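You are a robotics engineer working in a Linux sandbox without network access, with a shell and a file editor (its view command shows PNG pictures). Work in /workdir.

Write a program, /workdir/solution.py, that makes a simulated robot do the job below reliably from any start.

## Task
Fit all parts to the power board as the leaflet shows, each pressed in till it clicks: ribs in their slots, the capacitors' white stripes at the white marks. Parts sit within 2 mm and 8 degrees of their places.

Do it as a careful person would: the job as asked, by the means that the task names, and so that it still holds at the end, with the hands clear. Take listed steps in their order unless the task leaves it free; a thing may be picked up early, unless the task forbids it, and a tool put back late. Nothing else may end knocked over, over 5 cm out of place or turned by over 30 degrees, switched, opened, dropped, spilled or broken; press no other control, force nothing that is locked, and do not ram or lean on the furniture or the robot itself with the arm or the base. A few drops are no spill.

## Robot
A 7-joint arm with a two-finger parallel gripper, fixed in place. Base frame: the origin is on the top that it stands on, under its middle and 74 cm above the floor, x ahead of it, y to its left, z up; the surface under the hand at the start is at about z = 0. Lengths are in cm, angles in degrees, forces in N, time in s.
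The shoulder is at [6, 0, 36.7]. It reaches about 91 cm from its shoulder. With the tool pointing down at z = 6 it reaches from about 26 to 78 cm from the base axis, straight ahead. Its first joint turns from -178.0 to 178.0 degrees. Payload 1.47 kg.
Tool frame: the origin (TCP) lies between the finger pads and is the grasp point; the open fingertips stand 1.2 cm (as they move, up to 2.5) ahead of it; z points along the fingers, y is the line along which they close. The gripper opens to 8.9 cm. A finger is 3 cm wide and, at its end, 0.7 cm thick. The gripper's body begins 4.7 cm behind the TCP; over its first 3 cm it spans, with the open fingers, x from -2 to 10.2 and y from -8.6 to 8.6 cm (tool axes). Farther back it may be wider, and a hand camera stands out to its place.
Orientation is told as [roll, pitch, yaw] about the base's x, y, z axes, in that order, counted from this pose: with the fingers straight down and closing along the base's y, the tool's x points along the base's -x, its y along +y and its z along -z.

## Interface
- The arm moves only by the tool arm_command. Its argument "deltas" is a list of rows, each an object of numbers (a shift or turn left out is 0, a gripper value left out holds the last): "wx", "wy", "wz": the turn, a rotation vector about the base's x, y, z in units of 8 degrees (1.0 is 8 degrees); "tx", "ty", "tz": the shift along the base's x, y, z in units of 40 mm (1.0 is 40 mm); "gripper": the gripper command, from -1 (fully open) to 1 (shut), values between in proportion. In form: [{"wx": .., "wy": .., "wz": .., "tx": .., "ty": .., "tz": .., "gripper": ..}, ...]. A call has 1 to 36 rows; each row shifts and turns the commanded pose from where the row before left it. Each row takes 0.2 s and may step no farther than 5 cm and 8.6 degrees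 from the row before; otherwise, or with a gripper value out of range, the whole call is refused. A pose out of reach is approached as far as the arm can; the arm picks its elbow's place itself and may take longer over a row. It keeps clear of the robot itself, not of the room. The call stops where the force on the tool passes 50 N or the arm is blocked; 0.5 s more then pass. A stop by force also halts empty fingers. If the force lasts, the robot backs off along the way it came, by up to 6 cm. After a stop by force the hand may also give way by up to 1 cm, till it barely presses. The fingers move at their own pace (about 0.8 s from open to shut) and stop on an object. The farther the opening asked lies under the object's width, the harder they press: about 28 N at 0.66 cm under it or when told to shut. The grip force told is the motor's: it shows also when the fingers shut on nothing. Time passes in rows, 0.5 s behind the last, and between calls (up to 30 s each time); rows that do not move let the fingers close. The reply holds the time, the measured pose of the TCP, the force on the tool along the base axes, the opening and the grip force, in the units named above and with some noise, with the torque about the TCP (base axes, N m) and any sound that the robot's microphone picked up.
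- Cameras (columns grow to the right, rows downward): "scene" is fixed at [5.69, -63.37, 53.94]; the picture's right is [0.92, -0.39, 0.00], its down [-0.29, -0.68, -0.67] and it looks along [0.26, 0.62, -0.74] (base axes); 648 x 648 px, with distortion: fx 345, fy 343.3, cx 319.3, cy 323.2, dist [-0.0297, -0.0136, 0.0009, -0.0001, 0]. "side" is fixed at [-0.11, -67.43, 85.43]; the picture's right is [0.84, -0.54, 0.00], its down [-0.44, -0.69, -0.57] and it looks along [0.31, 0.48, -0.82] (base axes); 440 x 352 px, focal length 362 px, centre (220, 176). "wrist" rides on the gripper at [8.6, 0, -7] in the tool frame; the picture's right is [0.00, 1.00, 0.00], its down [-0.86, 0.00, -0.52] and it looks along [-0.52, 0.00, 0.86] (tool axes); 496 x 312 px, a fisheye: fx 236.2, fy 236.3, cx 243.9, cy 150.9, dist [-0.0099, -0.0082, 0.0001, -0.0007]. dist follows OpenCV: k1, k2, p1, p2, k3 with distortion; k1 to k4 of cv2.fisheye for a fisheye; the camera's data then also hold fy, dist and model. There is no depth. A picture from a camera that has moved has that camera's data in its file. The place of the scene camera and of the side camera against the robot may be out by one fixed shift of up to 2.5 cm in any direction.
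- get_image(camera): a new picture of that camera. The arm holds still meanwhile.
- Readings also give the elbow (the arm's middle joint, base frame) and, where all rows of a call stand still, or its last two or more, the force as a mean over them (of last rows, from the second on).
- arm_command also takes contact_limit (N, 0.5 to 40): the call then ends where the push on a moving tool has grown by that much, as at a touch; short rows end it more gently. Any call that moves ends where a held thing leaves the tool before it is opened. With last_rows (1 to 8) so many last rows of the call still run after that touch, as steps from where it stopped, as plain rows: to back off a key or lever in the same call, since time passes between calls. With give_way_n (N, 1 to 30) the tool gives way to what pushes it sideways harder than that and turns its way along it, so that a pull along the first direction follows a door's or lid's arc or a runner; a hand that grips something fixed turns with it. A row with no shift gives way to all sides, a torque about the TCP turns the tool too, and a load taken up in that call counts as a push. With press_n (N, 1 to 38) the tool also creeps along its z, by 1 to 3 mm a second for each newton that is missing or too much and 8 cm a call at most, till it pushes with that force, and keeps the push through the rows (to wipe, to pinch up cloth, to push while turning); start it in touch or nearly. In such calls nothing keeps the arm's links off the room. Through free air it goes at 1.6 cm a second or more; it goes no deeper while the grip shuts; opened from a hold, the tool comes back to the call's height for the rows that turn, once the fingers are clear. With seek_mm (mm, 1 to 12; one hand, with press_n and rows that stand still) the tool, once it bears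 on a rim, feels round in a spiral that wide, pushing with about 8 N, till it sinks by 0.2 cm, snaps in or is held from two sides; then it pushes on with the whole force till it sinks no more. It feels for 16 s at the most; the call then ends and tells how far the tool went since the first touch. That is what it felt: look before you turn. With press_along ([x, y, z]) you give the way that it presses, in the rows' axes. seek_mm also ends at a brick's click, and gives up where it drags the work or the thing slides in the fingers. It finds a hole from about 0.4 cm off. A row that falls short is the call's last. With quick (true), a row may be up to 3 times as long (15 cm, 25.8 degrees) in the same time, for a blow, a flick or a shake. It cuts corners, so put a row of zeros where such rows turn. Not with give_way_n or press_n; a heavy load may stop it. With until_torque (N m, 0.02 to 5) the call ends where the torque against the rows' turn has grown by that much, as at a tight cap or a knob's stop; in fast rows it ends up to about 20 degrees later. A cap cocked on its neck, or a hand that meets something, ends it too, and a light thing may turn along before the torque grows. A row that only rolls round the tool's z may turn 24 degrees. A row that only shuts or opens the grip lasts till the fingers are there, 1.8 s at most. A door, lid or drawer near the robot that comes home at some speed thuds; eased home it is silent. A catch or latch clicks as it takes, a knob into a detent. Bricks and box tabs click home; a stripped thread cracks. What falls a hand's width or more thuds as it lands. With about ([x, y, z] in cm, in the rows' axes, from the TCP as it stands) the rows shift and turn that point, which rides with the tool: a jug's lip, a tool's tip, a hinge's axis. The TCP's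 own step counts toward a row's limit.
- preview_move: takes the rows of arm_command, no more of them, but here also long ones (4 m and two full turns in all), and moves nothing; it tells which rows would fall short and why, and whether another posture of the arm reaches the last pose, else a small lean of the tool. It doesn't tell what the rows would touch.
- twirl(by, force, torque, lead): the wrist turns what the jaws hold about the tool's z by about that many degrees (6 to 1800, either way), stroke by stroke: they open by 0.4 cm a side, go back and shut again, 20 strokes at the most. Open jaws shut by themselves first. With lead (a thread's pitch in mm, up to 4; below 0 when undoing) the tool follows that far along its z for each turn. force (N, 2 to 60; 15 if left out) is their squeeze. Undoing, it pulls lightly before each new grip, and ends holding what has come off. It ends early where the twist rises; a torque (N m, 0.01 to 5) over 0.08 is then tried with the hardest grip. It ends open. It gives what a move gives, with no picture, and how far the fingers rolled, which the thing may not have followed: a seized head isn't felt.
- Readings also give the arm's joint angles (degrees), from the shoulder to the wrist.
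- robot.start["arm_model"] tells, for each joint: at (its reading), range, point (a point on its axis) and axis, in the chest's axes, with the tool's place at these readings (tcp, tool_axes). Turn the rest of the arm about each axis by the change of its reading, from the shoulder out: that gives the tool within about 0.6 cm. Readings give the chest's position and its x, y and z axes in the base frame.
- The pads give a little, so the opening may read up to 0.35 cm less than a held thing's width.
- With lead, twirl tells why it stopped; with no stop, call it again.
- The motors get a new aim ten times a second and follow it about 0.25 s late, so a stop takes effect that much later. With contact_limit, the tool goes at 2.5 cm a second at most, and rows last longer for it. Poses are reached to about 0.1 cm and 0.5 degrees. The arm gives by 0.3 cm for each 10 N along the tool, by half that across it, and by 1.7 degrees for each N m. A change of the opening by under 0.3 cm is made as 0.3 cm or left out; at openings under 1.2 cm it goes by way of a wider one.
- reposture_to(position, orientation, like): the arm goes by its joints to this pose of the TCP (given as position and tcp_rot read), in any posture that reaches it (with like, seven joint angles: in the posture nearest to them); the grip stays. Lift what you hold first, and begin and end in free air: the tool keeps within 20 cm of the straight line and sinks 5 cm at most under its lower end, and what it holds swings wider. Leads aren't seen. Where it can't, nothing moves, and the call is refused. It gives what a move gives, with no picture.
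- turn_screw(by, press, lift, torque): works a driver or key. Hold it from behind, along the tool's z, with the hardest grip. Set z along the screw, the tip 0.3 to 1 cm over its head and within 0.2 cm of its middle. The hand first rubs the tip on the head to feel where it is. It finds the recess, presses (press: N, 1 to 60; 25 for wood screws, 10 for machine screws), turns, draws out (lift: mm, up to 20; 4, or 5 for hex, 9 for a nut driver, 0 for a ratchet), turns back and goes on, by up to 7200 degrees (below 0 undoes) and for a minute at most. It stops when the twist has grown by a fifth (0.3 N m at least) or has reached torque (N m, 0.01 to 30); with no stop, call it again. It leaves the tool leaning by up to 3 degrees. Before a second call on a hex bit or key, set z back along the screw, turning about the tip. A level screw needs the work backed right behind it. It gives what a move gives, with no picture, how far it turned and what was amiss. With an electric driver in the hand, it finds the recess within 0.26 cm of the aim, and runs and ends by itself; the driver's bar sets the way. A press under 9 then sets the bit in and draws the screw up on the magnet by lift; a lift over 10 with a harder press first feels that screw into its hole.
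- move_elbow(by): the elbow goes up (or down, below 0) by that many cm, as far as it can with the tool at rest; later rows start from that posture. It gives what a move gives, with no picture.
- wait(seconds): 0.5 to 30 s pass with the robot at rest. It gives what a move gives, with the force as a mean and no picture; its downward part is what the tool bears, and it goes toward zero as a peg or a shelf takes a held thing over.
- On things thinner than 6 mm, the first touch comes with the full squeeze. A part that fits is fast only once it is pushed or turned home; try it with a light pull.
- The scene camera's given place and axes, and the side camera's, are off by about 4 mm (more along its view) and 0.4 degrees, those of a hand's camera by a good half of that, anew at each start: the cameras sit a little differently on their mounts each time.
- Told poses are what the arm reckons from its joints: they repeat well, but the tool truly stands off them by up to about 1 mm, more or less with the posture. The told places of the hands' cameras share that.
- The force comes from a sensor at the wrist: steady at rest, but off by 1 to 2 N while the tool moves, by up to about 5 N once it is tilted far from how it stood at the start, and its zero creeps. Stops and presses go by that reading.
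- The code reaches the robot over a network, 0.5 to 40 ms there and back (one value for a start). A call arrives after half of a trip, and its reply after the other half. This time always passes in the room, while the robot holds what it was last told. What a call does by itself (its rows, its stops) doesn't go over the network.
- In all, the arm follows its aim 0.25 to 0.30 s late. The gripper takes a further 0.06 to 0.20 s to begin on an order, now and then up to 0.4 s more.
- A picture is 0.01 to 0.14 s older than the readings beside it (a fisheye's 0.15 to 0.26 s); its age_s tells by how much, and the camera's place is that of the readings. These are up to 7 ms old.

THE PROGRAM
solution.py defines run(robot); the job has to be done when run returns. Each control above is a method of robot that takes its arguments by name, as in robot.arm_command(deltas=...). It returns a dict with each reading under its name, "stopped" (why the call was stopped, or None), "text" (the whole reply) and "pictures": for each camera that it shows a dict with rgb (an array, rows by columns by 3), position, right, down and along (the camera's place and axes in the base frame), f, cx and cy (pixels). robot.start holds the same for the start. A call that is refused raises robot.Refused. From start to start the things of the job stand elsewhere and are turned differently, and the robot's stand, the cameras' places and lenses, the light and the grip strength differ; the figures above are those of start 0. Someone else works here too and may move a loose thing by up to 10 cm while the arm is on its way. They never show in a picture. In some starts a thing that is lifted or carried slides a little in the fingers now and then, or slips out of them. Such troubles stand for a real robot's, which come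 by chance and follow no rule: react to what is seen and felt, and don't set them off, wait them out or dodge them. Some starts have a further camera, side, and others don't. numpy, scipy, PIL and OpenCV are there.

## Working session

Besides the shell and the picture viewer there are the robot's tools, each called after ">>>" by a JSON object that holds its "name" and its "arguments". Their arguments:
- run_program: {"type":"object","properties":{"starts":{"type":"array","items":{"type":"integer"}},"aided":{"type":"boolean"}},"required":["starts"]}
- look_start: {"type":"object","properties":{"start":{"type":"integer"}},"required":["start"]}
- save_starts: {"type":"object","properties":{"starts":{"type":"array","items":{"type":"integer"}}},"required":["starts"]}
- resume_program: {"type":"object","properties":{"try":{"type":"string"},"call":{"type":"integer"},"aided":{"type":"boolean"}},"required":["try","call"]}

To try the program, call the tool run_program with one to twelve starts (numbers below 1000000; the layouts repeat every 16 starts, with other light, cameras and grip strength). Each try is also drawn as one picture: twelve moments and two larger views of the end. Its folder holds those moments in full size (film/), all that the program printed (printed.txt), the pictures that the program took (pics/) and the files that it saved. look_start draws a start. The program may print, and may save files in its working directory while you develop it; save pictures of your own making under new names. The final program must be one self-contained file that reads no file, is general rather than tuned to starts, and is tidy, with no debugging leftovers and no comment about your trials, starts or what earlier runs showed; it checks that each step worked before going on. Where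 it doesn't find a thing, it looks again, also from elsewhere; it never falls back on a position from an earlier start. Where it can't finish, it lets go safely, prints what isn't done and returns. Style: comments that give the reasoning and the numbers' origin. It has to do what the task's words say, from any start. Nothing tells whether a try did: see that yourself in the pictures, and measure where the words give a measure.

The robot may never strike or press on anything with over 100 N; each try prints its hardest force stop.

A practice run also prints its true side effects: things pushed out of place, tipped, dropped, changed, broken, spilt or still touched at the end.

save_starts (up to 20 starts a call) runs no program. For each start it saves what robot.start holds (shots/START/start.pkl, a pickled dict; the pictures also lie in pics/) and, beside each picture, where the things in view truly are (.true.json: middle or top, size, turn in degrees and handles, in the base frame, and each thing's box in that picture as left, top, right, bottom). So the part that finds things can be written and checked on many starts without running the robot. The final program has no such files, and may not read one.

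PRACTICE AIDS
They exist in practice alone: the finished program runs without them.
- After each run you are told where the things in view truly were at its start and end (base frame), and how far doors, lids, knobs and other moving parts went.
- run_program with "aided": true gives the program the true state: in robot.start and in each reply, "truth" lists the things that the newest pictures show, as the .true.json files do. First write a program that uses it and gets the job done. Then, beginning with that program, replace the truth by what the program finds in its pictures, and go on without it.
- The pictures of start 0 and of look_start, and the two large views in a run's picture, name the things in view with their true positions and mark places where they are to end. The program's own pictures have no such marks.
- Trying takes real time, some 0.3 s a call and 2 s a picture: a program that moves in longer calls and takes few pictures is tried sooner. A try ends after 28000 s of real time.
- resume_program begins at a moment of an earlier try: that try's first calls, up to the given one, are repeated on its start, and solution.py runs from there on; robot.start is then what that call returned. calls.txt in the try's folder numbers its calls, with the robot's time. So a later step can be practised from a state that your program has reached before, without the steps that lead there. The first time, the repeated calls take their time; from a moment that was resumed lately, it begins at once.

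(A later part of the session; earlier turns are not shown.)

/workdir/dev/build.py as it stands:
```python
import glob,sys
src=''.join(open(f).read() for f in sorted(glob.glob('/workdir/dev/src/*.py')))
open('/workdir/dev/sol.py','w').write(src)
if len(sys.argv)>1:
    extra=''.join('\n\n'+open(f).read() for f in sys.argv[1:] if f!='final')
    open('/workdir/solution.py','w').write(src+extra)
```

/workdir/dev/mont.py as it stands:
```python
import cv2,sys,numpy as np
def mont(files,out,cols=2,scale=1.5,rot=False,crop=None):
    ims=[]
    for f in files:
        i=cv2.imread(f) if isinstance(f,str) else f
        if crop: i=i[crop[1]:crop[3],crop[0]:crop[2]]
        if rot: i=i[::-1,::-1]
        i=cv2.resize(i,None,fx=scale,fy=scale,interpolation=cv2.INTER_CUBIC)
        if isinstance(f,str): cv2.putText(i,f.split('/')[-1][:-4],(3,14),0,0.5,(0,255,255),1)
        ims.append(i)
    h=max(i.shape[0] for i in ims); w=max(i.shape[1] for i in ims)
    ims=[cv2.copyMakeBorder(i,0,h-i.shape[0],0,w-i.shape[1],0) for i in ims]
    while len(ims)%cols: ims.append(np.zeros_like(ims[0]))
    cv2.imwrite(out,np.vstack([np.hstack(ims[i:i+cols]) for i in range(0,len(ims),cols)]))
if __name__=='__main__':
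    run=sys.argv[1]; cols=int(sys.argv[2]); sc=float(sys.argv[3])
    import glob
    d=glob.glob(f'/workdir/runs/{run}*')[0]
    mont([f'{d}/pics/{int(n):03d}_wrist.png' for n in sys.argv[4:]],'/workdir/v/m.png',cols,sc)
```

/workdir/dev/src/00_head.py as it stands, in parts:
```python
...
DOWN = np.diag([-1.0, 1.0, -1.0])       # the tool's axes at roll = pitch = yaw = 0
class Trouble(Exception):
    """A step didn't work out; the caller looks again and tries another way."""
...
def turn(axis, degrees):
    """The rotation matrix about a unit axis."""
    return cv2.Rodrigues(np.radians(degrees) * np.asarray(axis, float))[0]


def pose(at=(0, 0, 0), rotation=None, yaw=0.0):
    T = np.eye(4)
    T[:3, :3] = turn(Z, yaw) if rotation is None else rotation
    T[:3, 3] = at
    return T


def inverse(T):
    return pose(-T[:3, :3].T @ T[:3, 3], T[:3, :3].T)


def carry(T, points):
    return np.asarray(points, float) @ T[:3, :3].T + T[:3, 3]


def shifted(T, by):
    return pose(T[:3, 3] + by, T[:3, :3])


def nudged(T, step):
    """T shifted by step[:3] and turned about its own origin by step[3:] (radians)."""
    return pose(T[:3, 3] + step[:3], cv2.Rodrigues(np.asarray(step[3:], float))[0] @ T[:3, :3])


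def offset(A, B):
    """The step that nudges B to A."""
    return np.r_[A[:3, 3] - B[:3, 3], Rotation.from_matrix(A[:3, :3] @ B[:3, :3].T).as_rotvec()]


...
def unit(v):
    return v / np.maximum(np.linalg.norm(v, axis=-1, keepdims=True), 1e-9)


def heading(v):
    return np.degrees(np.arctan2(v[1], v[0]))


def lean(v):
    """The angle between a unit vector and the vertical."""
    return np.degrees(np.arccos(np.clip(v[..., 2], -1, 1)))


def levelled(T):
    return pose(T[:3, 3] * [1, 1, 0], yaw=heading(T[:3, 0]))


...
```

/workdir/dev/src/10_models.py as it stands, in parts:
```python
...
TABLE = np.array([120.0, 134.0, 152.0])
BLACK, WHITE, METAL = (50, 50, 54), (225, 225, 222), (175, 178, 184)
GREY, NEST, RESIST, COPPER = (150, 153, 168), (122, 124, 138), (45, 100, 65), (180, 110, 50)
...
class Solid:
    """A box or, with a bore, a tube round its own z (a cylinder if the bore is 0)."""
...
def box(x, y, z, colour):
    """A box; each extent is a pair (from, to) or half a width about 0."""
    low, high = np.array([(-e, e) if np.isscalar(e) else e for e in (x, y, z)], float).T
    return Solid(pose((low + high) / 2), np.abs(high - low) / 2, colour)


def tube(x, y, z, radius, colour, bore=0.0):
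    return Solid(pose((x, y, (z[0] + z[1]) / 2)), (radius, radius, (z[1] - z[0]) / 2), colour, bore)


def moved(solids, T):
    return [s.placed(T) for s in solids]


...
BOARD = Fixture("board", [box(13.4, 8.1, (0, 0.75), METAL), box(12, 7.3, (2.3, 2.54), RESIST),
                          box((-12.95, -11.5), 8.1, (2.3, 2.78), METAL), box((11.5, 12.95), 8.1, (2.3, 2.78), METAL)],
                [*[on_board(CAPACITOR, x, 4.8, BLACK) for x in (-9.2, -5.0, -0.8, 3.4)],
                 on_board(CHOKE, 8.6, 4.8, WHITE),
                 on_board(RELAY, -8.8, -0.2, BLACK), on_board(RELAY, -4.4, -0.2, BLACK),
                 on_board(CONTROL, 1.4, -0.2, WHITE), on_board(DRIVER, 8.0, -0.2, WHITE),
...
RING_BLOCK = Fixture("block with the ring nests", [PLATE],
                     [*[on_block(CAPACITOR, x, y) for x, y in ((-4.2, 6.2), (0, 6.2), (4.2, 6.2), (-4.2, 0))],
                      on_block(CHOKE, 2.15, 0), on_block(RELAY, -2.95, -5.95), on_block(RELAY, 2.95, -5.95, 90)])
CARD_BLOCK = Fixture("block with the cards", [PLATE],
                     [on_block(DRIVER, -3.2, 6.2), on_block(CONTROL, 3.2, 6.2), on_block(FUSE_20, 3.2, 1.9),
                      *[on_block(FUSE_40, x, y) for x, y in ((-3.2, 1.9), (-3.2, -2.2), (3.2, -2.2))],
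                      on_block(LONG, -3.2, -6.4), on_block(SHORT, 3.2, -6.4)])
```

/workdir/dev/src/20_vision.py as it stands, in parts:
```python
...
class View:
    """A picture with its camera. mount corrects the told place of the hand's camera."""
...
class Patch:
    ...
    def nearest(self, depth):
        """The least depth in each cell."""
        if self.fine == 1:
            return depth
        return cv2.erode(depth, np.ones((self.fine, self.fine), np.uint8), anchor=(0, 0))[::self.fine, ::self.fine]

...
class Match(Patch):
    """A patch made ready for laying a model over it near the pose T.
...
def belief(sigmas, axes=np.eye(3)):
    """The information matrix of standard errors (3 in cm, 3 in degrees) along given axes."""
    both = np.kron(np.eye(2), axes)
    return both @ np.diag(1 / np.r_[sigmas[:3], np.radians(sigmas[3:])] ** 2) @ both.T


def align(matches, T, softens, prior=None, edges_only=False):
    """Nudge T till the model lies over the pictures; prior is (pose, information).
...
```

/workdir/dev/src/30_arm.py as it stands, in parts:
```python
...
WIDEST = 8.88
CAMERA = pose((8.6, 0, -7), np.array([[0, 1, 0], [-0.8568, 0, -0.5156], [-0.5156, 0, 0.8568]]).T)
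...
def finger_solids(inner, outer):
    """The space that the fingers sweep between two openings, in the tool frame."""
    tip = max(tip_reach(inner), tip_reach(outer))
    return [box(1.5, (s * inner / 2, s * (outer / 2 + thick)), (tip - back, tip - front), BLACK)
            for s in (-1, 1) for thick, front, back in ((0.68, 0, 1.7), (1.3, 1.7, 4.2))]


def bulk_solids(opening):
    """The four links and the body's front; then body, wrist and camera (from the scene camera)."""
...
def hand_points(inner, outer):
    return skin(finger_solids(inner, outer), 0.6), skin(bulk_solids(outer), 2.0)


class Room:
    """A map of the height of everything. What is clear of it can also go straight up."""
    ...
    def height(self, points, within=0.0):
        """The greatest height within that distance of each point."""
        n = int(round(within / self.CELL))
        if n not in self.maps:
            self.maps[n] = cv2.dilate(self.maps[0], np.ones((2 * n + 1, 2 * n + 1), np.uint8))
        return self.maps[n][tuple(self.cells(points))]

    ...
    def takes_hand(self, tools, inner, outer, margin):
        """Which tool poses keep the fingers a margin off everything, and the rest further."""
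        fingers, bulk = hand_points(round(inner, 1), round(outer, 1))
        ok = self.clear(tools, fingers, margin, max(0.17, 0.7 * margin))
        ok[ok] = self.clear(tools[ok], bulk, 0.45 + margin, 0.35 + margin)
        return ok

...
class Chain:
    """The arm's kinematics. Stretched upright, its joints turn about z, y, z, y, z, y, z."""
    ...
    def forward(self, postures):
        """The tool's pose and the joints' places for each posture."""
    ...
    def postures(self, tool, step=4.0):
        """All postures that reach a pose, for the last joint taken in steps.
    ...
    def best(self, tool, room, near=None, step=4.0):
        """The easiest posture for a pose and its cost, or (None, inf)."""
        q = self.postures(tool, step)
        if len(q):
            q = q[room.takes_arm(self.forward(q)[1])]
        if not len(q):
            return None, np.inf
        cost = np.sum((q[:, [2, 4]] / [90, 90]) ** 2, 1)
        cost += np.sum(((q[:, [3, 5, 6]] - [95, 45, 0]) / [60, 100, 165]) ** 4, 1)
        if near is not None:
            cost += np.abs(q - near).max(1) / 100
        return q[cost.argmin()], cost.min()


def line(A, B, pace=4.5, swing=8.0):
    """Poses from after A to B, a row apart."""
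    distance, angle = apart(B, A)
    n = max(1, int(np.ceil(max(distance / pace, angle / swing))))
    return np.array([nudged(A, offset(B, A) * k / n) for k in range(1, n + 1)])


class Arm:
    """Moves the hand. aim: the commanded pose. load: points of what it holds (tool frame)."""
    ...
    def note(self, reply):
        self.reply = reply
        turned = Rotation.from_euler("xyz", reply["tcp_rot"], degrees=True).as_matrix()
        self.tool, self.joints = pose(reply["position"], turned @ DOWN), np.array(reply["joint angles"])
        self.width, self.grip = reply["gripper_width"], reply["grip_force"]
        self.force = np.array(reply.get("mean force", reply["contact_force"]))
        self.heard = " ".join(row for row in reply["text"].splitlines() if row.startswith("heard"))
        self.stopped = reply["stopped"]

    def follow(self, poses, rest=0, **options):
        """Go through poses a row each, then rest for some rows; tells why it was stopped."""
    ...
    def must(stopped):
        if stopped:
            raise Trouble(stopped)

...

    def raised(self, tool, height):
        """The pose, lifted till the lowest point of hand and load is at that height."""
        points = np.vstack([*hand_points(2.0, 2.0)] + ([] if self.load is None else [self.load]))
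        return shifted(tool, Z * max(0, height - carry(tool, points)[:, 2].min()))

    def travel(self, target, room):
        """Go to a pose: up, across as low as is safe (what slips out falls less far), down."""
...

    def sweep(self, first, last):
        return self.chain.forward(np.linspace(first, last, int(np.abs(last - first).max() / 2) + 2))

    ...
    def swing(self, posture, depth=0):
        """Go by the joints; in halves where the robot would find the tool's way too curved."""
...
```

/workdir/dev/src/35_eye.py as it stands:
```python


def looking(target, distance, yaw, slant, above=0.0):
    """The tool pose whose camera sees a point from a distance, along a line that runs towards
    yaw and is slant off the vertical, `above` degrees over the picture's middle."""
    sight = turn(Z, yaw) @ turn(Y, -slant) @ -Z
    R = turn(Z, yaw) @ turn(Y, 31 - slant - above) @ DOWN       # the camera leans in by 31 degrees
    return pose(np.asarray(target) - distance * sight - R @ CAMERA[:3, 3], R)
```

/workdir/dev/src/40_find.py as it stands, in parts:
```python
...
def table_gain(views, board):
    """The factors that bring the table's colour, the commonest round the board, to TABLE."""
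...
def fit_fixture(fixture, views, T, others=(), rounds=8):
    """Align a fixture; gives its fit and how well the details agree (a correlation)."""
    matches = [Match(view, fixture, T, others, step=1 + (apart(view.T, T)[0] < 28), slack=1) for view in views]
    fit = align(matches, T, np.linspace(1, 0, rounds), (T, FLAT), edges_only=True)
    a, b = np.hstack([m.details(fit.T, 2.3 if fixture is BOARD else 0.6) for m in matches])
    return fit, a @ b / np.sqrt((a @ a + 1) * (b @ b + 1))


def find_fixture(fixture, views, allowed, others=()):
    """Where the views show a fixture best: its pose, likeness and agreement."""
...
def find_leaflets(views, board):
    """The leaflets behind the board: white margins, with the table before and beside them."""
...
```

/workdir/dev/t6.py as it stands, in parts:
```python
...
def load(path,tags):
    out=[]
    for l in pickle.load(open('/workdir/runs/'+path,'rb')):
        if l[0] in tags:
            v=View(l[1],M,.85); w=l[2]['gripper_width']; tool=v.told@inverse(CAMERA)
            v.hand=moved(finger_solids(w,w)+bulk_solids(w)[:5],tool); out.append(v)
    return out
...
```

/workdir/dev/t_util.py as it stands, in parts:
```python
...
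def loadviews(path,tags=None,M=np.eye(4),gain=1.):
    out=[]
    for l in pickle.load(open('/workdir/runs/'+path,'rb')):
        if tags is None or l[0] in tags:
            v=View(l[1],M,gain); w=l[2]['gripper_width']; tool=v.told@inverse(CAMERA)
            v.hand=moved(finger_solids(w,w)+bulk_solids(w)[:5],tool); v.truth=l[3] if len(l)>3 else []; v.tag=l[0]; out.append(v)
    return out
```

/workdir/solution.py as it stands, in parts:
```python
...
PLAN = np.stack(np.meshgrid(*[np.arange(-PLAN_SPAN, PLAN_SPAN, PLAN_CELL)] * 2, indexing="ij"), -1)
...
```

View /workdir/v/m.png

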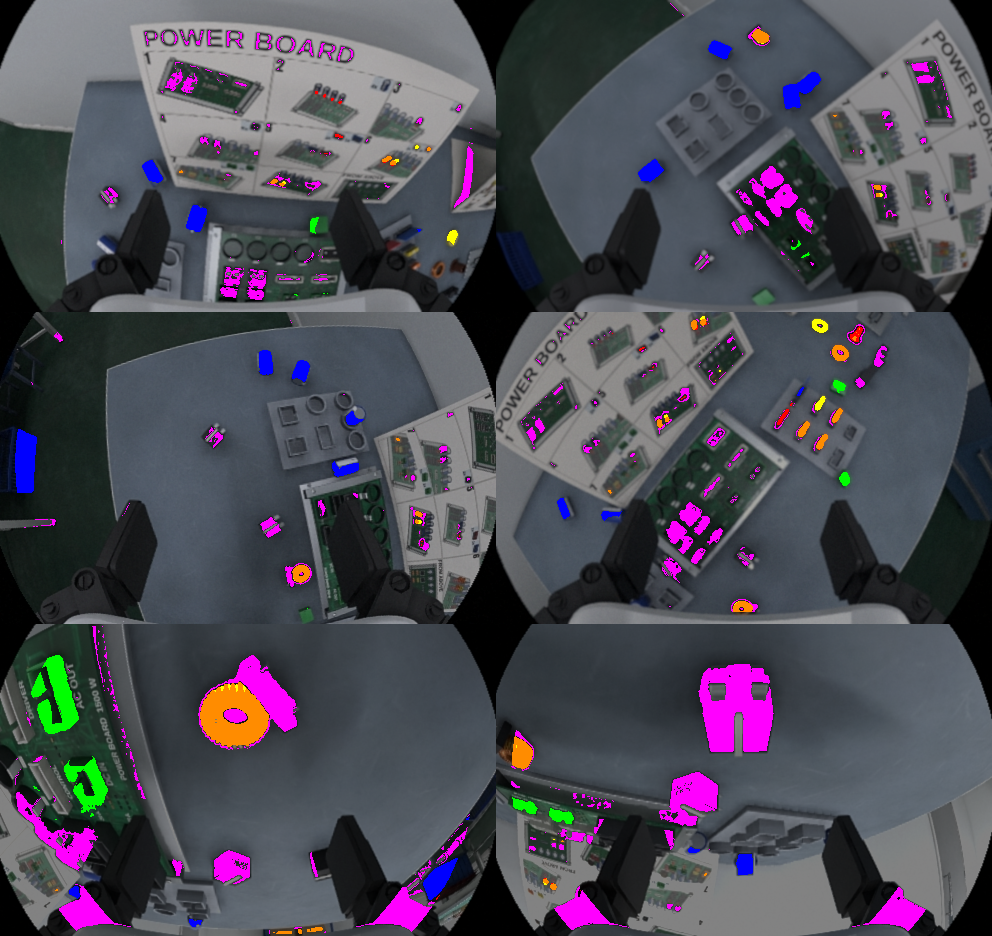

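```bash
cd /workdir/dev; cat >> src/35_eye.py <<'E'


class Eye:
    """The hand's camera, with what has been found out about its colours and its mount."""

    def __init__(self, arm):
        self.arm, self.gain, self.mount = arm, 1.0, np.eye(4)

    def snap(self):
        view = View(self.arm.robot.get_image(camera="wrist")["pictures"]["wrist"], self.mount, self.gain)
        width = self.arm.width
        view.hand = moved(finger_solids(width, width) + bulk_solids(width)[:5], self.arm.tool)
        return view

    def overlook(self, place, room, furthest=56):
        """A picture of a place from 43 cm up, where the hand passes over the leaflets."""
        foot = self.arm.chain.shoulder * [1, 1, 0]
        out = (place - foot) * [1, 1, 0]
        radius = np.clip(np.linalg.norm(out), 46, furthest)     # nearer, the arm folds too tightly
        slant = np.degrees(np.arctan2(radius - np.linalg.norm(out), 43))
        self.arm.opening = WIDEST
        self.arm.travel(looking(foot + radius * unit(out) + 43 * Z, 0, heading(-out), slant, 2), room)
        return self.snap()

    def look_at(self, target, room, earlier=(), distances=(17, 22, 28)):
        """A close picture of a point, from as new a side as the room and the arm allow."""
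        options = np.array([(distance, yaw, slant, above) for distance in distances for yaw in range(0, 360, 20)
                            for slant, above in ((8, 8), (22, 8), (38, 8), (38, -8), (52, -8))])
        tools = np.array([looking(target, *option) for option in options])
        sights = (tools @ CAMERA)[:, :3, 3] - target
        on_sight = target + sights[:, None] * np.linspace(0.25, 1, 10)[:, None]
        free = np.all(on_sight[..., 2] > room.height(on_sight, 0.9), 1) & room.takes_hand(tools, WIDEST, WIDEST, 1.2)
        cost = (options[:, 0] - distances[0]) / 6 + np.abs(options[:, 2] - 38) / 30 + (options[:, 3] < 0) / 3
        for view in earlier:
            angle = np.degrees(np.arccos(np.clip(unit(sights) @ unit(view.T[:3, 3] - target), -1, 1)))
            cost += 6 * np.maximum(1 - angle / 65, 0)
        ranked = []
        for n in sorted(np.flatnonzero(free), key=lambda n: cost[n]):
            if len(ranked) >= 12 and cost[n] > min(ranked)[0] - 0.5:
                break
            effort = self.arm.chain.best(tools[n], room, self.arm.joints, step=8.0)[1]
            if np.isfinite(effort):
                ranked.append((cost[n] + effort / 2, n))
        self.arm.opening = WIDEST
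        for _, n in sorted(ranked)[:5]:
            try:
                self.arm.travel(tools[n], room)
                return self.snap()
            except Trouble as trouble:
                print("No view from there:", trouble)
        raise Trouble("can't get a view")

    def calibrate(self, views, board):
        """Find the camera's mount: the one with which all views agree on the board's pose."""
        for _ in range(2):
            priors = belief([10, 10, 0.03, 0.1, 0.1, 100]), belief([0.3, 0.3, 0.3, 0.4, 0.4, 0.4])
            H = np.kron(np.diag([1, 0]), priors[0]) + np.kron(np.diag([0, 1]), priors[1])
            g = np.r_[priors[0] @ offset(levelled(board), board), priors[1] @ offset(np.eye(4), self.mount)]
            for view in views:
                view.T = view.told @ self.mount
                fit = align([Match(view, BOARD, board, slack=0.5)], board, np.linspace(1, 0, 7), edges_only=True)
                # The arm's own reckoning adds an error to each view.
                weight = np.linalg.inv(np.linalg.inv(fit.H + np.eye(6)) + np.linalg.inv(RECKONING))
                # A camera that sits further one way sees the board further the other way.
                R, lever = view.T[:3, :3], np.cross(board[:3, 3] - view.T[:3, 3], np.eye(3))
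                J = np.hstack([np.eye(6), -np.block([[R, lever @ R], [0 * R, R]])])
                H, g = H + J.T @ weight @ J, g + J.T @ weight @ offset(fit.T, board)
            step = np.linalg.solve(H, g)
            board, self.mount = nudged(board, step[:6]), nudged(self.mount, step[6:])
        return board


RECKONING = belief([0.04, 0.04, 0.04, 0.08, 0.08, 0.08])
E
cat > src/50_bench.py <<'E'


# ---------------------------------------------------------------------------- bench

# The robot's own stand, its foot and the pole on the stand (from the scene camera).
STAND = [box((-15, 13), (-14, 20), (0, 10), BLACK), tube(6, 0, (0, 30), 7.5, WHITE), tube(-12, 17, (0, 90), 3, BLACK)]


class Bench:
    """What is known of the table and the things on it."""

    def __init__(self, arm, eye):
        self.arm, self.eye = arm, eye
        self.places, self.leaflets, self.wall = {}, [], []
        self.parts, self.blobs = [], []

    def solids(self, without=None):
        """What may hide a thing in a picture."""
        fixtures = [moved(fixture.solids, T) for fixture, T in self.places.items() if fixture is not without]
        parts = [moved(part.kind.solids, part.T) for part in self.parts if part is not without]
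        return sum(fixtures + parts, STAND[:1] + self.leaflets)

    def room(self, without=None):
        """What the hand must keep clear of. Till the leaflets are found they may be anywhere."""
        if not self.wall:
            return Room(STAND + [tube(6, 0, (0, 27), 95, WHITE)])
        fixtures = [moved(fixture.hull, T) for fixture, T in self.places.items()]
        parts = [moved(part.kind.solids, part.T) for part in self.parts if part is not without]
        return Room(sum(fixtures + parts, STAND + self.leaflets + self.wall + [blob.solid for blob in self.blobs]))

    def find_board(self):
        """Swing round the robot, nearest first, till a picture shows the board."""
        shoulder, room = self.arm.chain.shoulder, self.room()
        here = heading(self.arm.tool[:3, 3] - shoulder)
        for radius in (38, 52):
            for azimuth in sorted(range(-105, 106, 35), key=lambda a: abs(a - here)):
                place = shoulder * [1, 1, 0] + turn(Z, azimuth) @ X * radius
                view = self.eye.overlook(place, room, furthest=46)
                view.gain = TABLE[1] / np.percentile(view.rgb[..., 1], 70)
                board, _, agreement = find_fixture(BOARD, [view], np.linalg.norm(PLAN - place, axis=-1) < 28)
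                if agreement > 0.38:        # the board gives 0.5 and more, other things under 0.3
                    self.eye.gain = table_gain([view], board)
                    return board
        raise Trouble("the board isn't to be seen")

    def survey(self):
        """Find the board, then look over the table to its left and right."""
        board, room = self.find_board(), self.room()
        places = carry(board, [(-30, 3, 0), (-11, -7, 0), (11, -7, 0), (30, 3, 0)])
        if np.linalg.norm(places[0] - self.arm.tool[:3, 3]) > np.linalg.norm(places[-1] - self.arm.tool[:3, 3]):
            places = places[::-1]
        views = [self.eye.overlook(place, room) for place in places]
        self.eye.gain = table_gain(views, board)
        for view in views:
            view.gain = self.eye.gain
        self.places[BOARD] = board = levelled(fit_fixture(BOARD, views[1:3], board)[0].T)
        leaflets = [T for T, contrast in find_leaflets(views, board) if contrast > 0.2]
        self.leaflets = [solid for T in leaflets for solid in moved(LEAFLET, T)]
        # The leaflets stand with their backs to a wall.
        back = max([carry(inverse(board), T[:3, 3])[1] for T in leaflets] + [12]) + 19.5
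        self.wall = moved([box(110, (back, back + 8), (0, 90), WHITE)], board)
        self.find_blocks(views)
        close, room = [], self.room()
        for x in (-5, 5, 5, -5):
            close.append(self.eye.look_at(carry(board, (x, 0, 3)), room, close, distances=(22, 27)))
        self.places[BOARD] = self.eye.calibrate(close, board)
        for view in views:
            view.T = view.told @ self.eye.mount
        return views

    def find_blocks(self, views):
        x, y, _ = np.moveaxis(carry(inverse(self.places[BOARD]), PLAN), -1, 0)
        beside = (np.abs(x) < 45) & (y > -28) & (y < 18) & ((np.abs(x) > 18) | (y < -13))
        for block in (RING_BLOCK, CARD_BLOCK):
            T, likeness, agreement = find_fixture(block, views, beside, self.solids(without=block))
            if likeness + agreement > 0.65:
                self.places[block] = T
                beside &= np.linalg.norm(PLAN - T[:3, 3], axis=-1) > 12
E
cat > xlog.py <<'E'
import pickle, time
LOG=[]; _snap=Eye.snap; TAG=['']
def _logged(self):
    o=self.arm.robot.get_image(camera="wrist"); p=o["pictures"]["wrist"]
    LOG.append((TAG[0],p,{k:v for k,v in self.arm.reply.items() if k not in('pictures','truth')},o.get('truth',[])))
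    view=View(p,self.mount,self.gain); w=self.arm.width
    view.hand=moved(finger_solids(w,w)+bulk_solids(w)[:5],self.arm.tool); view.truth=o.get('truth',[]); view.n=len(LOG)-1
    return view
Eye.snap=_logged
def desc(T): return '%s rot %s'%(np.round(T[:3,3],2),np.round(Rotation.from_matrix(T[:3,:3]).as_euler('xyz',degrees=True),1))
E
cat > x4.py <<'E'
def run(robot):
    a=Arm(robot); e=Eye(a); b=Bench(a,e); t0=time.time(); info={}
    try:
        TAG[0]='survey'; V=b.survey()
        print('survey',a.reply['time_s'],'%.0f'%(time.time()-t0),e.gain,desc(e.mount),[desc(T) for T in b.places.values()])
        info=dict(gain=e.gain,mount=e.mount,places={f.name:T for f,T in b.places.items()},leaflets=[s.T for s in b.leaflets],wall=b.wall[0].T,over=[v.n for v in V])
        TR=pickle.load(open('/workdir/dev/truth.pkl','rb'))
        p0=np.array(robot.start['position']); 
        seen=[t for l in LOG for t in l[3]]
        TR=max(TR.values(),key=lambda L:sum(any(t['centre']==u['centre'] for u in seen) for t in L))
        info['truth']=TR
        names=('capacitor','relay','ring choke','short terminal block','long terminal block','control card')
        todo=[t for t in TR if t['name'] in names]
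        class B: pass
        for t in TR:
            if 'leaf' in t['name'] or 'kit' in t['name']: continue
            o=B(); o.solid=tube(*t['centre'][:2],(0,t['foot_top_z'][1]),2.5,GREY); b.blobs.append(o)
        room=b.room(); done=[]
        todo.sort(key=lambda t:carry(inverse(b.places[BOARD]),t['centre'])[0])
        for t in todo:
            c=np.array(t['centre'])
            if any(np.linalg.norm(c-d)<5.5 for d in done): continue
            done.append(c); vs=[]; TAG[0]=tuple(c); t1=a.reply['time_s']
            try:
                for i in range(3): vs.append(e.look_at(c,room,vs))
            except Trouble as x: print('TROUBLE',x)
            print(t['name'][:5],[(int(np.linalg.norm(v.T[:3,3]-c)),int(lean(unit(v.T[:3,3]-c))),int(heading(v.T[:3,3]-c))) for v in vs],'%.0f'%(a.reply['time_s']-t1))
    finally:
        pickle.dump(LOG,open('log.pkl','wb')); pickle.dump(info,open('info.pkl','wb'))
    print('real %.0f'%(time.time()-t0))
E
python3 build.py xlog.py x4.py; python3 -c "import sol"
```

```text
(no output)
```

>>> {"name": "run_program", "arguments": {"starts": [12], "aided": true}}

```text
start 12: the program ran to its end; ended at 159 s after 124 calls; force stops 0; side effects: none; picture: runs/010_start12/film.png
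truly, at the start (base frame, cm): capacitor middle [15.1, 56.3, 1.5], turned 73.0 degrees; capacitor middle [23.6, 45.2, 1.5], turned 41.0 degrees; capacitor middle [22.8, 37.6, 2.1], turned 49.0 degrees; capacitor middle [14.1, 30.2, 3.4], turned -20.0 degrees; ring choke middle [25.8, 14.8, 0.9], turned -171.0 degrees; relay middle [34.4, 21.2, 1.3], turned -179.0 degrees; relay middle [23.9, 31.2, 1.7], turned -21.0 degrees; control card middle [64.6, 32.5, 3.2], turned 4.0 degrees; driver card middle [58.2, 32.1, 3.2], turned 4.0 degrees; orange fuse middle [58.5, 27.6, 2.6], turned 4.0 degrees; orange fuse middle [65.2, 24.1, 2.6], turned 4.0 degrees; yellow fuse middle [64.9, 28.1, 2.6], turned 4.0 degrees; orange fuse middle [58.8, 23.6, 2.6], turned 4.0 degrees; short terminal block middle [57.0, 15.6, 1.4], turned 175.0 degrees; long terminal block middle [72.8, 27.0, 0.8], turned 105.0 degrees; power board leaflet middle [46.4, 55.0, 13.3], turned 2.0 degrees
truly, at the end (base frame, cm): capacitor middle [15.1, 56.3, 1.5], turned 73.0 degrees; capacitor middle [23.6, 45.2, 1.5], turned 41.0 degrees; capacitor middle [22.8, 37.6, 2.1], turned 49.0 degrees; capacitor middle [14.1, 30.2, 3.4], turned -20.0 degrees; ring choke middle [25.8, 14.8, 0.9], turned -171.0 degrees; relay middle [34.4, 21.2, 1.3], turned -179.0 degrees; relay middle [23.9, 31.2, 1.7], turned -21.0 degrees; control card middle [64.6, 32.5, 3.2], turned 4.0 degrees; driver card middle [58.2, 32.1, 3.2], turned 4.0 degrees; orange fuse middle [58.5, 27.6, 2.6], turned 4.0 degrees; orange fuse middle [65.2, 24.1, 2.6], turned 4.0 degrees; yellow fuse middle [64.9, 28.1, 2.6], turned 4.0 degrees; orange fuse middle [58.8, 23.6, 2.6], turned 4.0 degrees; short terminal block middle [57.0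, 15.6, 1.4], turned 175.0 degrees; long terminal block middle [72.8, 27.0, 0.8], turned 105.0 degrees; ferrite core middle [80.0, 23.3, 1.6], turned -6.0 degrees
survey 37.6 37 [1.11939711 1.08184181 1.02562925] [ 0.08  0.26 -0.15] rot [ 0.  -0.1 -0.1] ['[38.98 34.07 -0.  ] rot [-0.1 -0.1 -0.1]', '[15.05 33.01 -0.  ] rot [ 0.   0.  -0.1]', '[61.87 26.21 -0.  ] rot [0.  0.  4.1]']
capac [(17, 36, 99), (17, 51, 0), (17, 37, -120)] 11
No view from there: no free way
capac [(17, 37, -140), (17, 20, 39), (28, 51, -60)] 19
capac [(17, 37, 0), (17, 36, 119), (17, 37, -120)] 11
capac [(17, 37, -160), (17, 20, 18), (17, 51, -60)] 15
relay [(17, 37, 19), (17, 37, 139), (17, 37, -100)] 10
No view from there: no free way
No view from there: no free way
No view from there: no free way
No view from there: no free way
No view from there: no free way
TROUBLE can't get a view
ring  [(17, 36, 39)] 7
relay [(17, 37, 39), (17, 37, -80), (17, 37, 159)] 12
short [(17, 37, 39), (17, 37, -100), (17, 50, 140)] 12
contr [(17, 37, 120), (17, 37, -41), (17, 51, -140)] 11
long  [(17, 37, -100), (17, 37, 119), (17, 20, 18)] 13
real 115
```

```bash
cd /workdir/dev; cat > fake.py <<'E'
from t_util import *
class Fake:
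    class Refused(Exception): pass
    def __init__(s,n=0,q=None):
        s.start=pickle.load(open('/workdir/shots/%d/start.pkl'%n,'rb')); s.c=Chain(s.start); s.q=np.array(s.start['joint angles'] if q is None else q,float)
        s.T=s.c.forward(s.q[None])[0][0]; s.w=8.88; s.t=0; s.start={**s.start,**s.reply()}; s.calls=[]
    def reply(s):
        return {'position':s.T[:3,3].tolist(),'tcp_rot':Rotation.from_matrix(s.T[:3,:3]@DOWN).as_euler('xyz',degrees=True).tolist(),'joint angles':s.q.tolist(),'gripper_width':s.w,'grip_force':0,'contact_force':[0,0,0],'text':'','stopped':None,'time_s':s.t}
    def arm_command(s,deltas,**k):
        for r in deltas:
            st=np.array([r.get(x,0) for x in('tx','ty','tz','wx','wy','wz')])*np.repeat([4,np.radians(8)],3)
            s.T=nudged(s.T,st); s.w=8.88*(1-r['gripper'])/2; s.t+=.2
            if st.any():
                q=s.c.postures(s.T,1.)
                if len(q): s.q=q[np.sum((q-s.q)**2,1).argmin()]
                else: print('fake: unreachable row')
        s.t+=.5; s.calls.append('rows%d'%len(deltas)); return s.reply()
    def reposture_to(s,position,orientation,like):
        s.t+=.75+np.abs(s.q-like).max()/50; s.q=np.array(like); s.T=s.c.forward(s.q[None])[0][0]; s.calls.append('swing'); return s.reply()
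def bench(run,q=None):
    info=pickle.load(open('/workdir/runs/%s/info.pkl'%run,'rb')); r=Fake(0,q); a=Arm(r); e=Eye(a); b=Bench(a,e)
    e.gain,e.mount=info['gain'],info['mount']
    b.places={f:info['places'][f.name] for f in(BOARD,RING_BLOCK,CARD_BLOCK) if f.name in info['places']}
    b.leaflets=[Solid(T,s.half,s.colour) for T,s in zip(info['leaflets'],LEAFLET*2)]; b.wall=[Solid(info['wall'],(110,4,45),WHITE)]
    return b,info
E
cat > t11.py <<'E'
from fake import *
L=pickle.load(open('../runs/010_start12/log.pkl','rb'))
l=[l for l in L if l[0]!='survey' and abs(l[0][0]-25.8)<.1][0]
b,info=bench('010_start12',l[2]['joint angles']); a=b.arm; room=b.room()
print(a.joints,desc(a.tool))
for h in (2,4,7,10,14,20,30):
    s=a.raised(a.tool,h); print(h,s[2,3],a.nearest(s,a.joints),a.free(s[None],room,1.5))
tr=a.travel
def travel(T,room):
    g,_=a.chain.best(T,room,a.joints,1.); print('goal',desc(T),g)
    for h in (10,14,20,30):
        s=a.raised(T,h); print('  ',h,s[2,3],a.nearest(s,g),a.free(s[None],room,1.5))
    tr(T,room)
a.travel=travel; b.eye.snap=lambda:None
try: b.eye.look_at(np.array(l[0]),room,[View(l[1])])
except Trouble: pass
E
python3 t11.py | head -32
```

```text
[-59.4  73.7  84.8 153.2 -75.1  82.4  50.2] [26.09 15.02  9.81] rot [-179.9   14.9   39.9]
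2 9.814119087738433 [-59.698  77.817  85.15  152.996 -76.804  86.136  51.   ] True
4 9.814119087738433 [-59.698  77.817  85.15  152.996 -76.804  86.136  51.   ] True
7 9.833009851543991 [-59.71   77.833  85.192 152.998 -76.776  86.17   51.   ] True
10 12.833009851543991 None True
14 16.83300985154399 None True
20 22.83300985154399 None True
30 32.83300985154399 None True
goal [23.81 14.8   7.15] rot [180.  -1. 180.] [  69.247   21.817  -43.03   151.387 -130.137  -20.009  -20.   ]
   10 12.555793278401595 [ 100.509   20.171  -73.919  150.333 -139.339  -31.341   -9.   ] True
   14 16.555793278401595 None True
   20 22.555793278401595 None True
   30 32.555793278401595 None True
```

```bash
cd /workdir/dev; python3 - <<'E'
s=open('src/30_arm.py').read()
i=s.index('    def raised('); j=s.index('    def sweep(')
s=s[:i]+'''    def climb(self, tool, posture, room):
        """The way up from a pose: (clearance of hand and load, pose, posture) every 2 cm.
        Where the arm would fold or stretch too far it also leads outward or inward."""
        points = np.vstack([*hand_points(2.0, 2.0)] + ([] if self.load is None else [self.load]))
        way = [(carry(tool, points)[:, 2].min(), tool, posture)]
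        while way[-1][0] < 30:
            clearance, tool, posture = way[-1]
            easier = unit((tool[:3, 3] - self.chain.shoulder) * [1, 1, 0]) * np.sign(posture[3] - 90)
            for aside in (0, 1, 2.5, 4):
                higher = shifted(tool, 2 * Z + aside * easier)
                reached = self.nearest(higher, posture, 20)
                if reached is not None and (not aside or self.free(line(tool, higher, 1.0), room, 0.15)):
                    way.append((clearance + 2, higher, reached))
                    break
            else:
                break
        return way

    def travel(self, target, room):
        """Go to a pose: up, across as low as is safe (what slips out falls less far), down."""
        goal, _ = self.chain.best(target, room, self.joints, step=1.0)
        if goal is None:
            raise Trouble("out of reach")
        ways = self.climb(self.aim, self.joints, room), self.climb(target, goal, room)
        for height in (1.5, 3.5, 6.5, 9.5, 14, 20, 30):
            up, down = (way[:1 + sum(step[0] < height for step in way)] for way in ways)
            (_, start, first), (_, end, last) = up[-1], down[-1]
            lift, sink = [step[1] for step in up[1:]], [step[1] for step in down[-2::-1]]
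            straight = self.nearest(end, first, 45)
            if straight is not None and np.abs(straight - last).max() < 25:
                if self.free(line(start, end, 1.0, 2.0), room, 1.0):
                    return self.must(self.follow(lift + [*line(start, end)] + sink, rest=1))
            route = self.route(first, last, room, halvings=int(height // 5))
            if route:
                if lift or self.load is None and abs(self.width - self.opening) > 0.3:
                    self.must(self.follow(lift, rest=1))
                for posture in route:
                    self.swing(posture)
                return self.must(self.follow([*line(self.aim, end)] + sink, rest=1))
        raise Trouble("no free way")

    def nearest(self, tool, posture, within):
        """The posture that rows would lead to from a given one, if one is within so many degrees."""
        q = self.chain.postures(tool, step=1.0)
        change = np.linalg.norm(q - posture, axis=1)
        return q[change.argmin()] if len(q) and change.min() < within else None

'''+s[j:]
s=s.replace('''        if near is not None:
            cost +=''','''        cost += np.maximum(np.abs(q[:, 3] - 92) - 50, 0) / 5     # leave the elbow room to lift the hand
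        if near is not None:
            cost +=''')
open('src/30_arm.py','w').write(s)
E
python3 build.py xlog.py x4.py; cat > t11.py <<'E'
from fake import *
L=pickle.load(open('../runs/010_start12/log.pkl','rb'))
l=[l for l in L if l[0]!='survey' and abs(l[0][0]-25.8)<.1][0]
b,info=bench('010_start12',l[2]['joint angles']); a=b.arm; room=b.room()
print(a.chain.low,a.chain.high)
class V: pass
def snap():
    v=V(); v.T=a.tool@CAMERA; return v
b.eye.snap=snap
for t in [dict(centre=l[0])]+info['truth'][:7]+info['truth'][13:15]:
    vs=[]; t0=time.time(); c=np.array(t['centre']); a.robot.calls=[]; s0=a.robot.t
    for i in range(4): vs.append(b.eye.look_at(c,room,vs))
    print([(int(np.linalg.norm(v.T[:3,3]-c)),int(lean(unit(v.T[:3,3]-c))),int(heading(v.T[:3,3]-c))) for v in vs],'%.1f %.0f'%(time.time()-t0,a.robot.t-s0),' '.join(a.robot.calls))
E
python3 t11.py | head -32
```

```text
[-165. -106. -165.   32. -140.  -85. -165.] [165. 108. 165. 153. 140. 168. 165.]
[(17, 38, 39), (17, 37, 160), (17, 38, -80), (17, 52, 100)] 0.6 18 rows2 swing swing swing rows3 swing rows2 rows2 swing rows4
[(17, 38, -139), (16, 21, 40), (27, 51, -60), (17, 52, -160)] 0.4 34 rows7 swing swing swing rows6 rows5 swing swing swing rows6 rows8 swing swing rows7 rows3 swing swing rows7
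[(16, 37, -160), (17, 21, 20), (17, 52, -60), (27, 51, 140)] 0.3 22 rows5 rows5 swing rows6 rows2 swing swing rows5 rows6 swing swing swing rows4
[(16, 38, 40), (17, 37, 160), (17, 38, -80), (16, 51, 99)] 0.3 18 rows3 swing swing swing rows5 swing rows2 swing swing rows2 swing swing rows3
[(17, 38, 80), (17, 37, -40), (16, 38, -160), (17, 52, 59)] 0.3 15 rows5 swing rows2 swing rows2 swing swing rows3
[(17, 37, 99), (17, 37, -20), (17, 38, -140), (17, 52, 40)] 0.5 22 rows2 swing swing rows2 swing rows2 swing rows2 rows2 swing swing swing rows4
[(16, 37, 40), (17, 38, -120), (17, 52, 139), (17, 51, -20)] 0.3 15 swing rows2 swing rows2 swing rows4 rows3 swing rows4
[(16, 37, 39), (17, 52, 139), (17, 38, -100), (17, 51, -20)] 0.3 13 rows9 swing rows2 swing rows2 swing rows2
[(17, 38, 19), (17, 37, 140), (17, 37, -99), (17, 51, -60)] 0.3 13 swing rows2 swing rows2 swing rows2 rows7
[(17, 38, -99), (17, 38, 140), (17, 21, 20), (16, 51, 160)] 0.3 16 swing rows2 swing rows2 swing rows2 swing rows2
```

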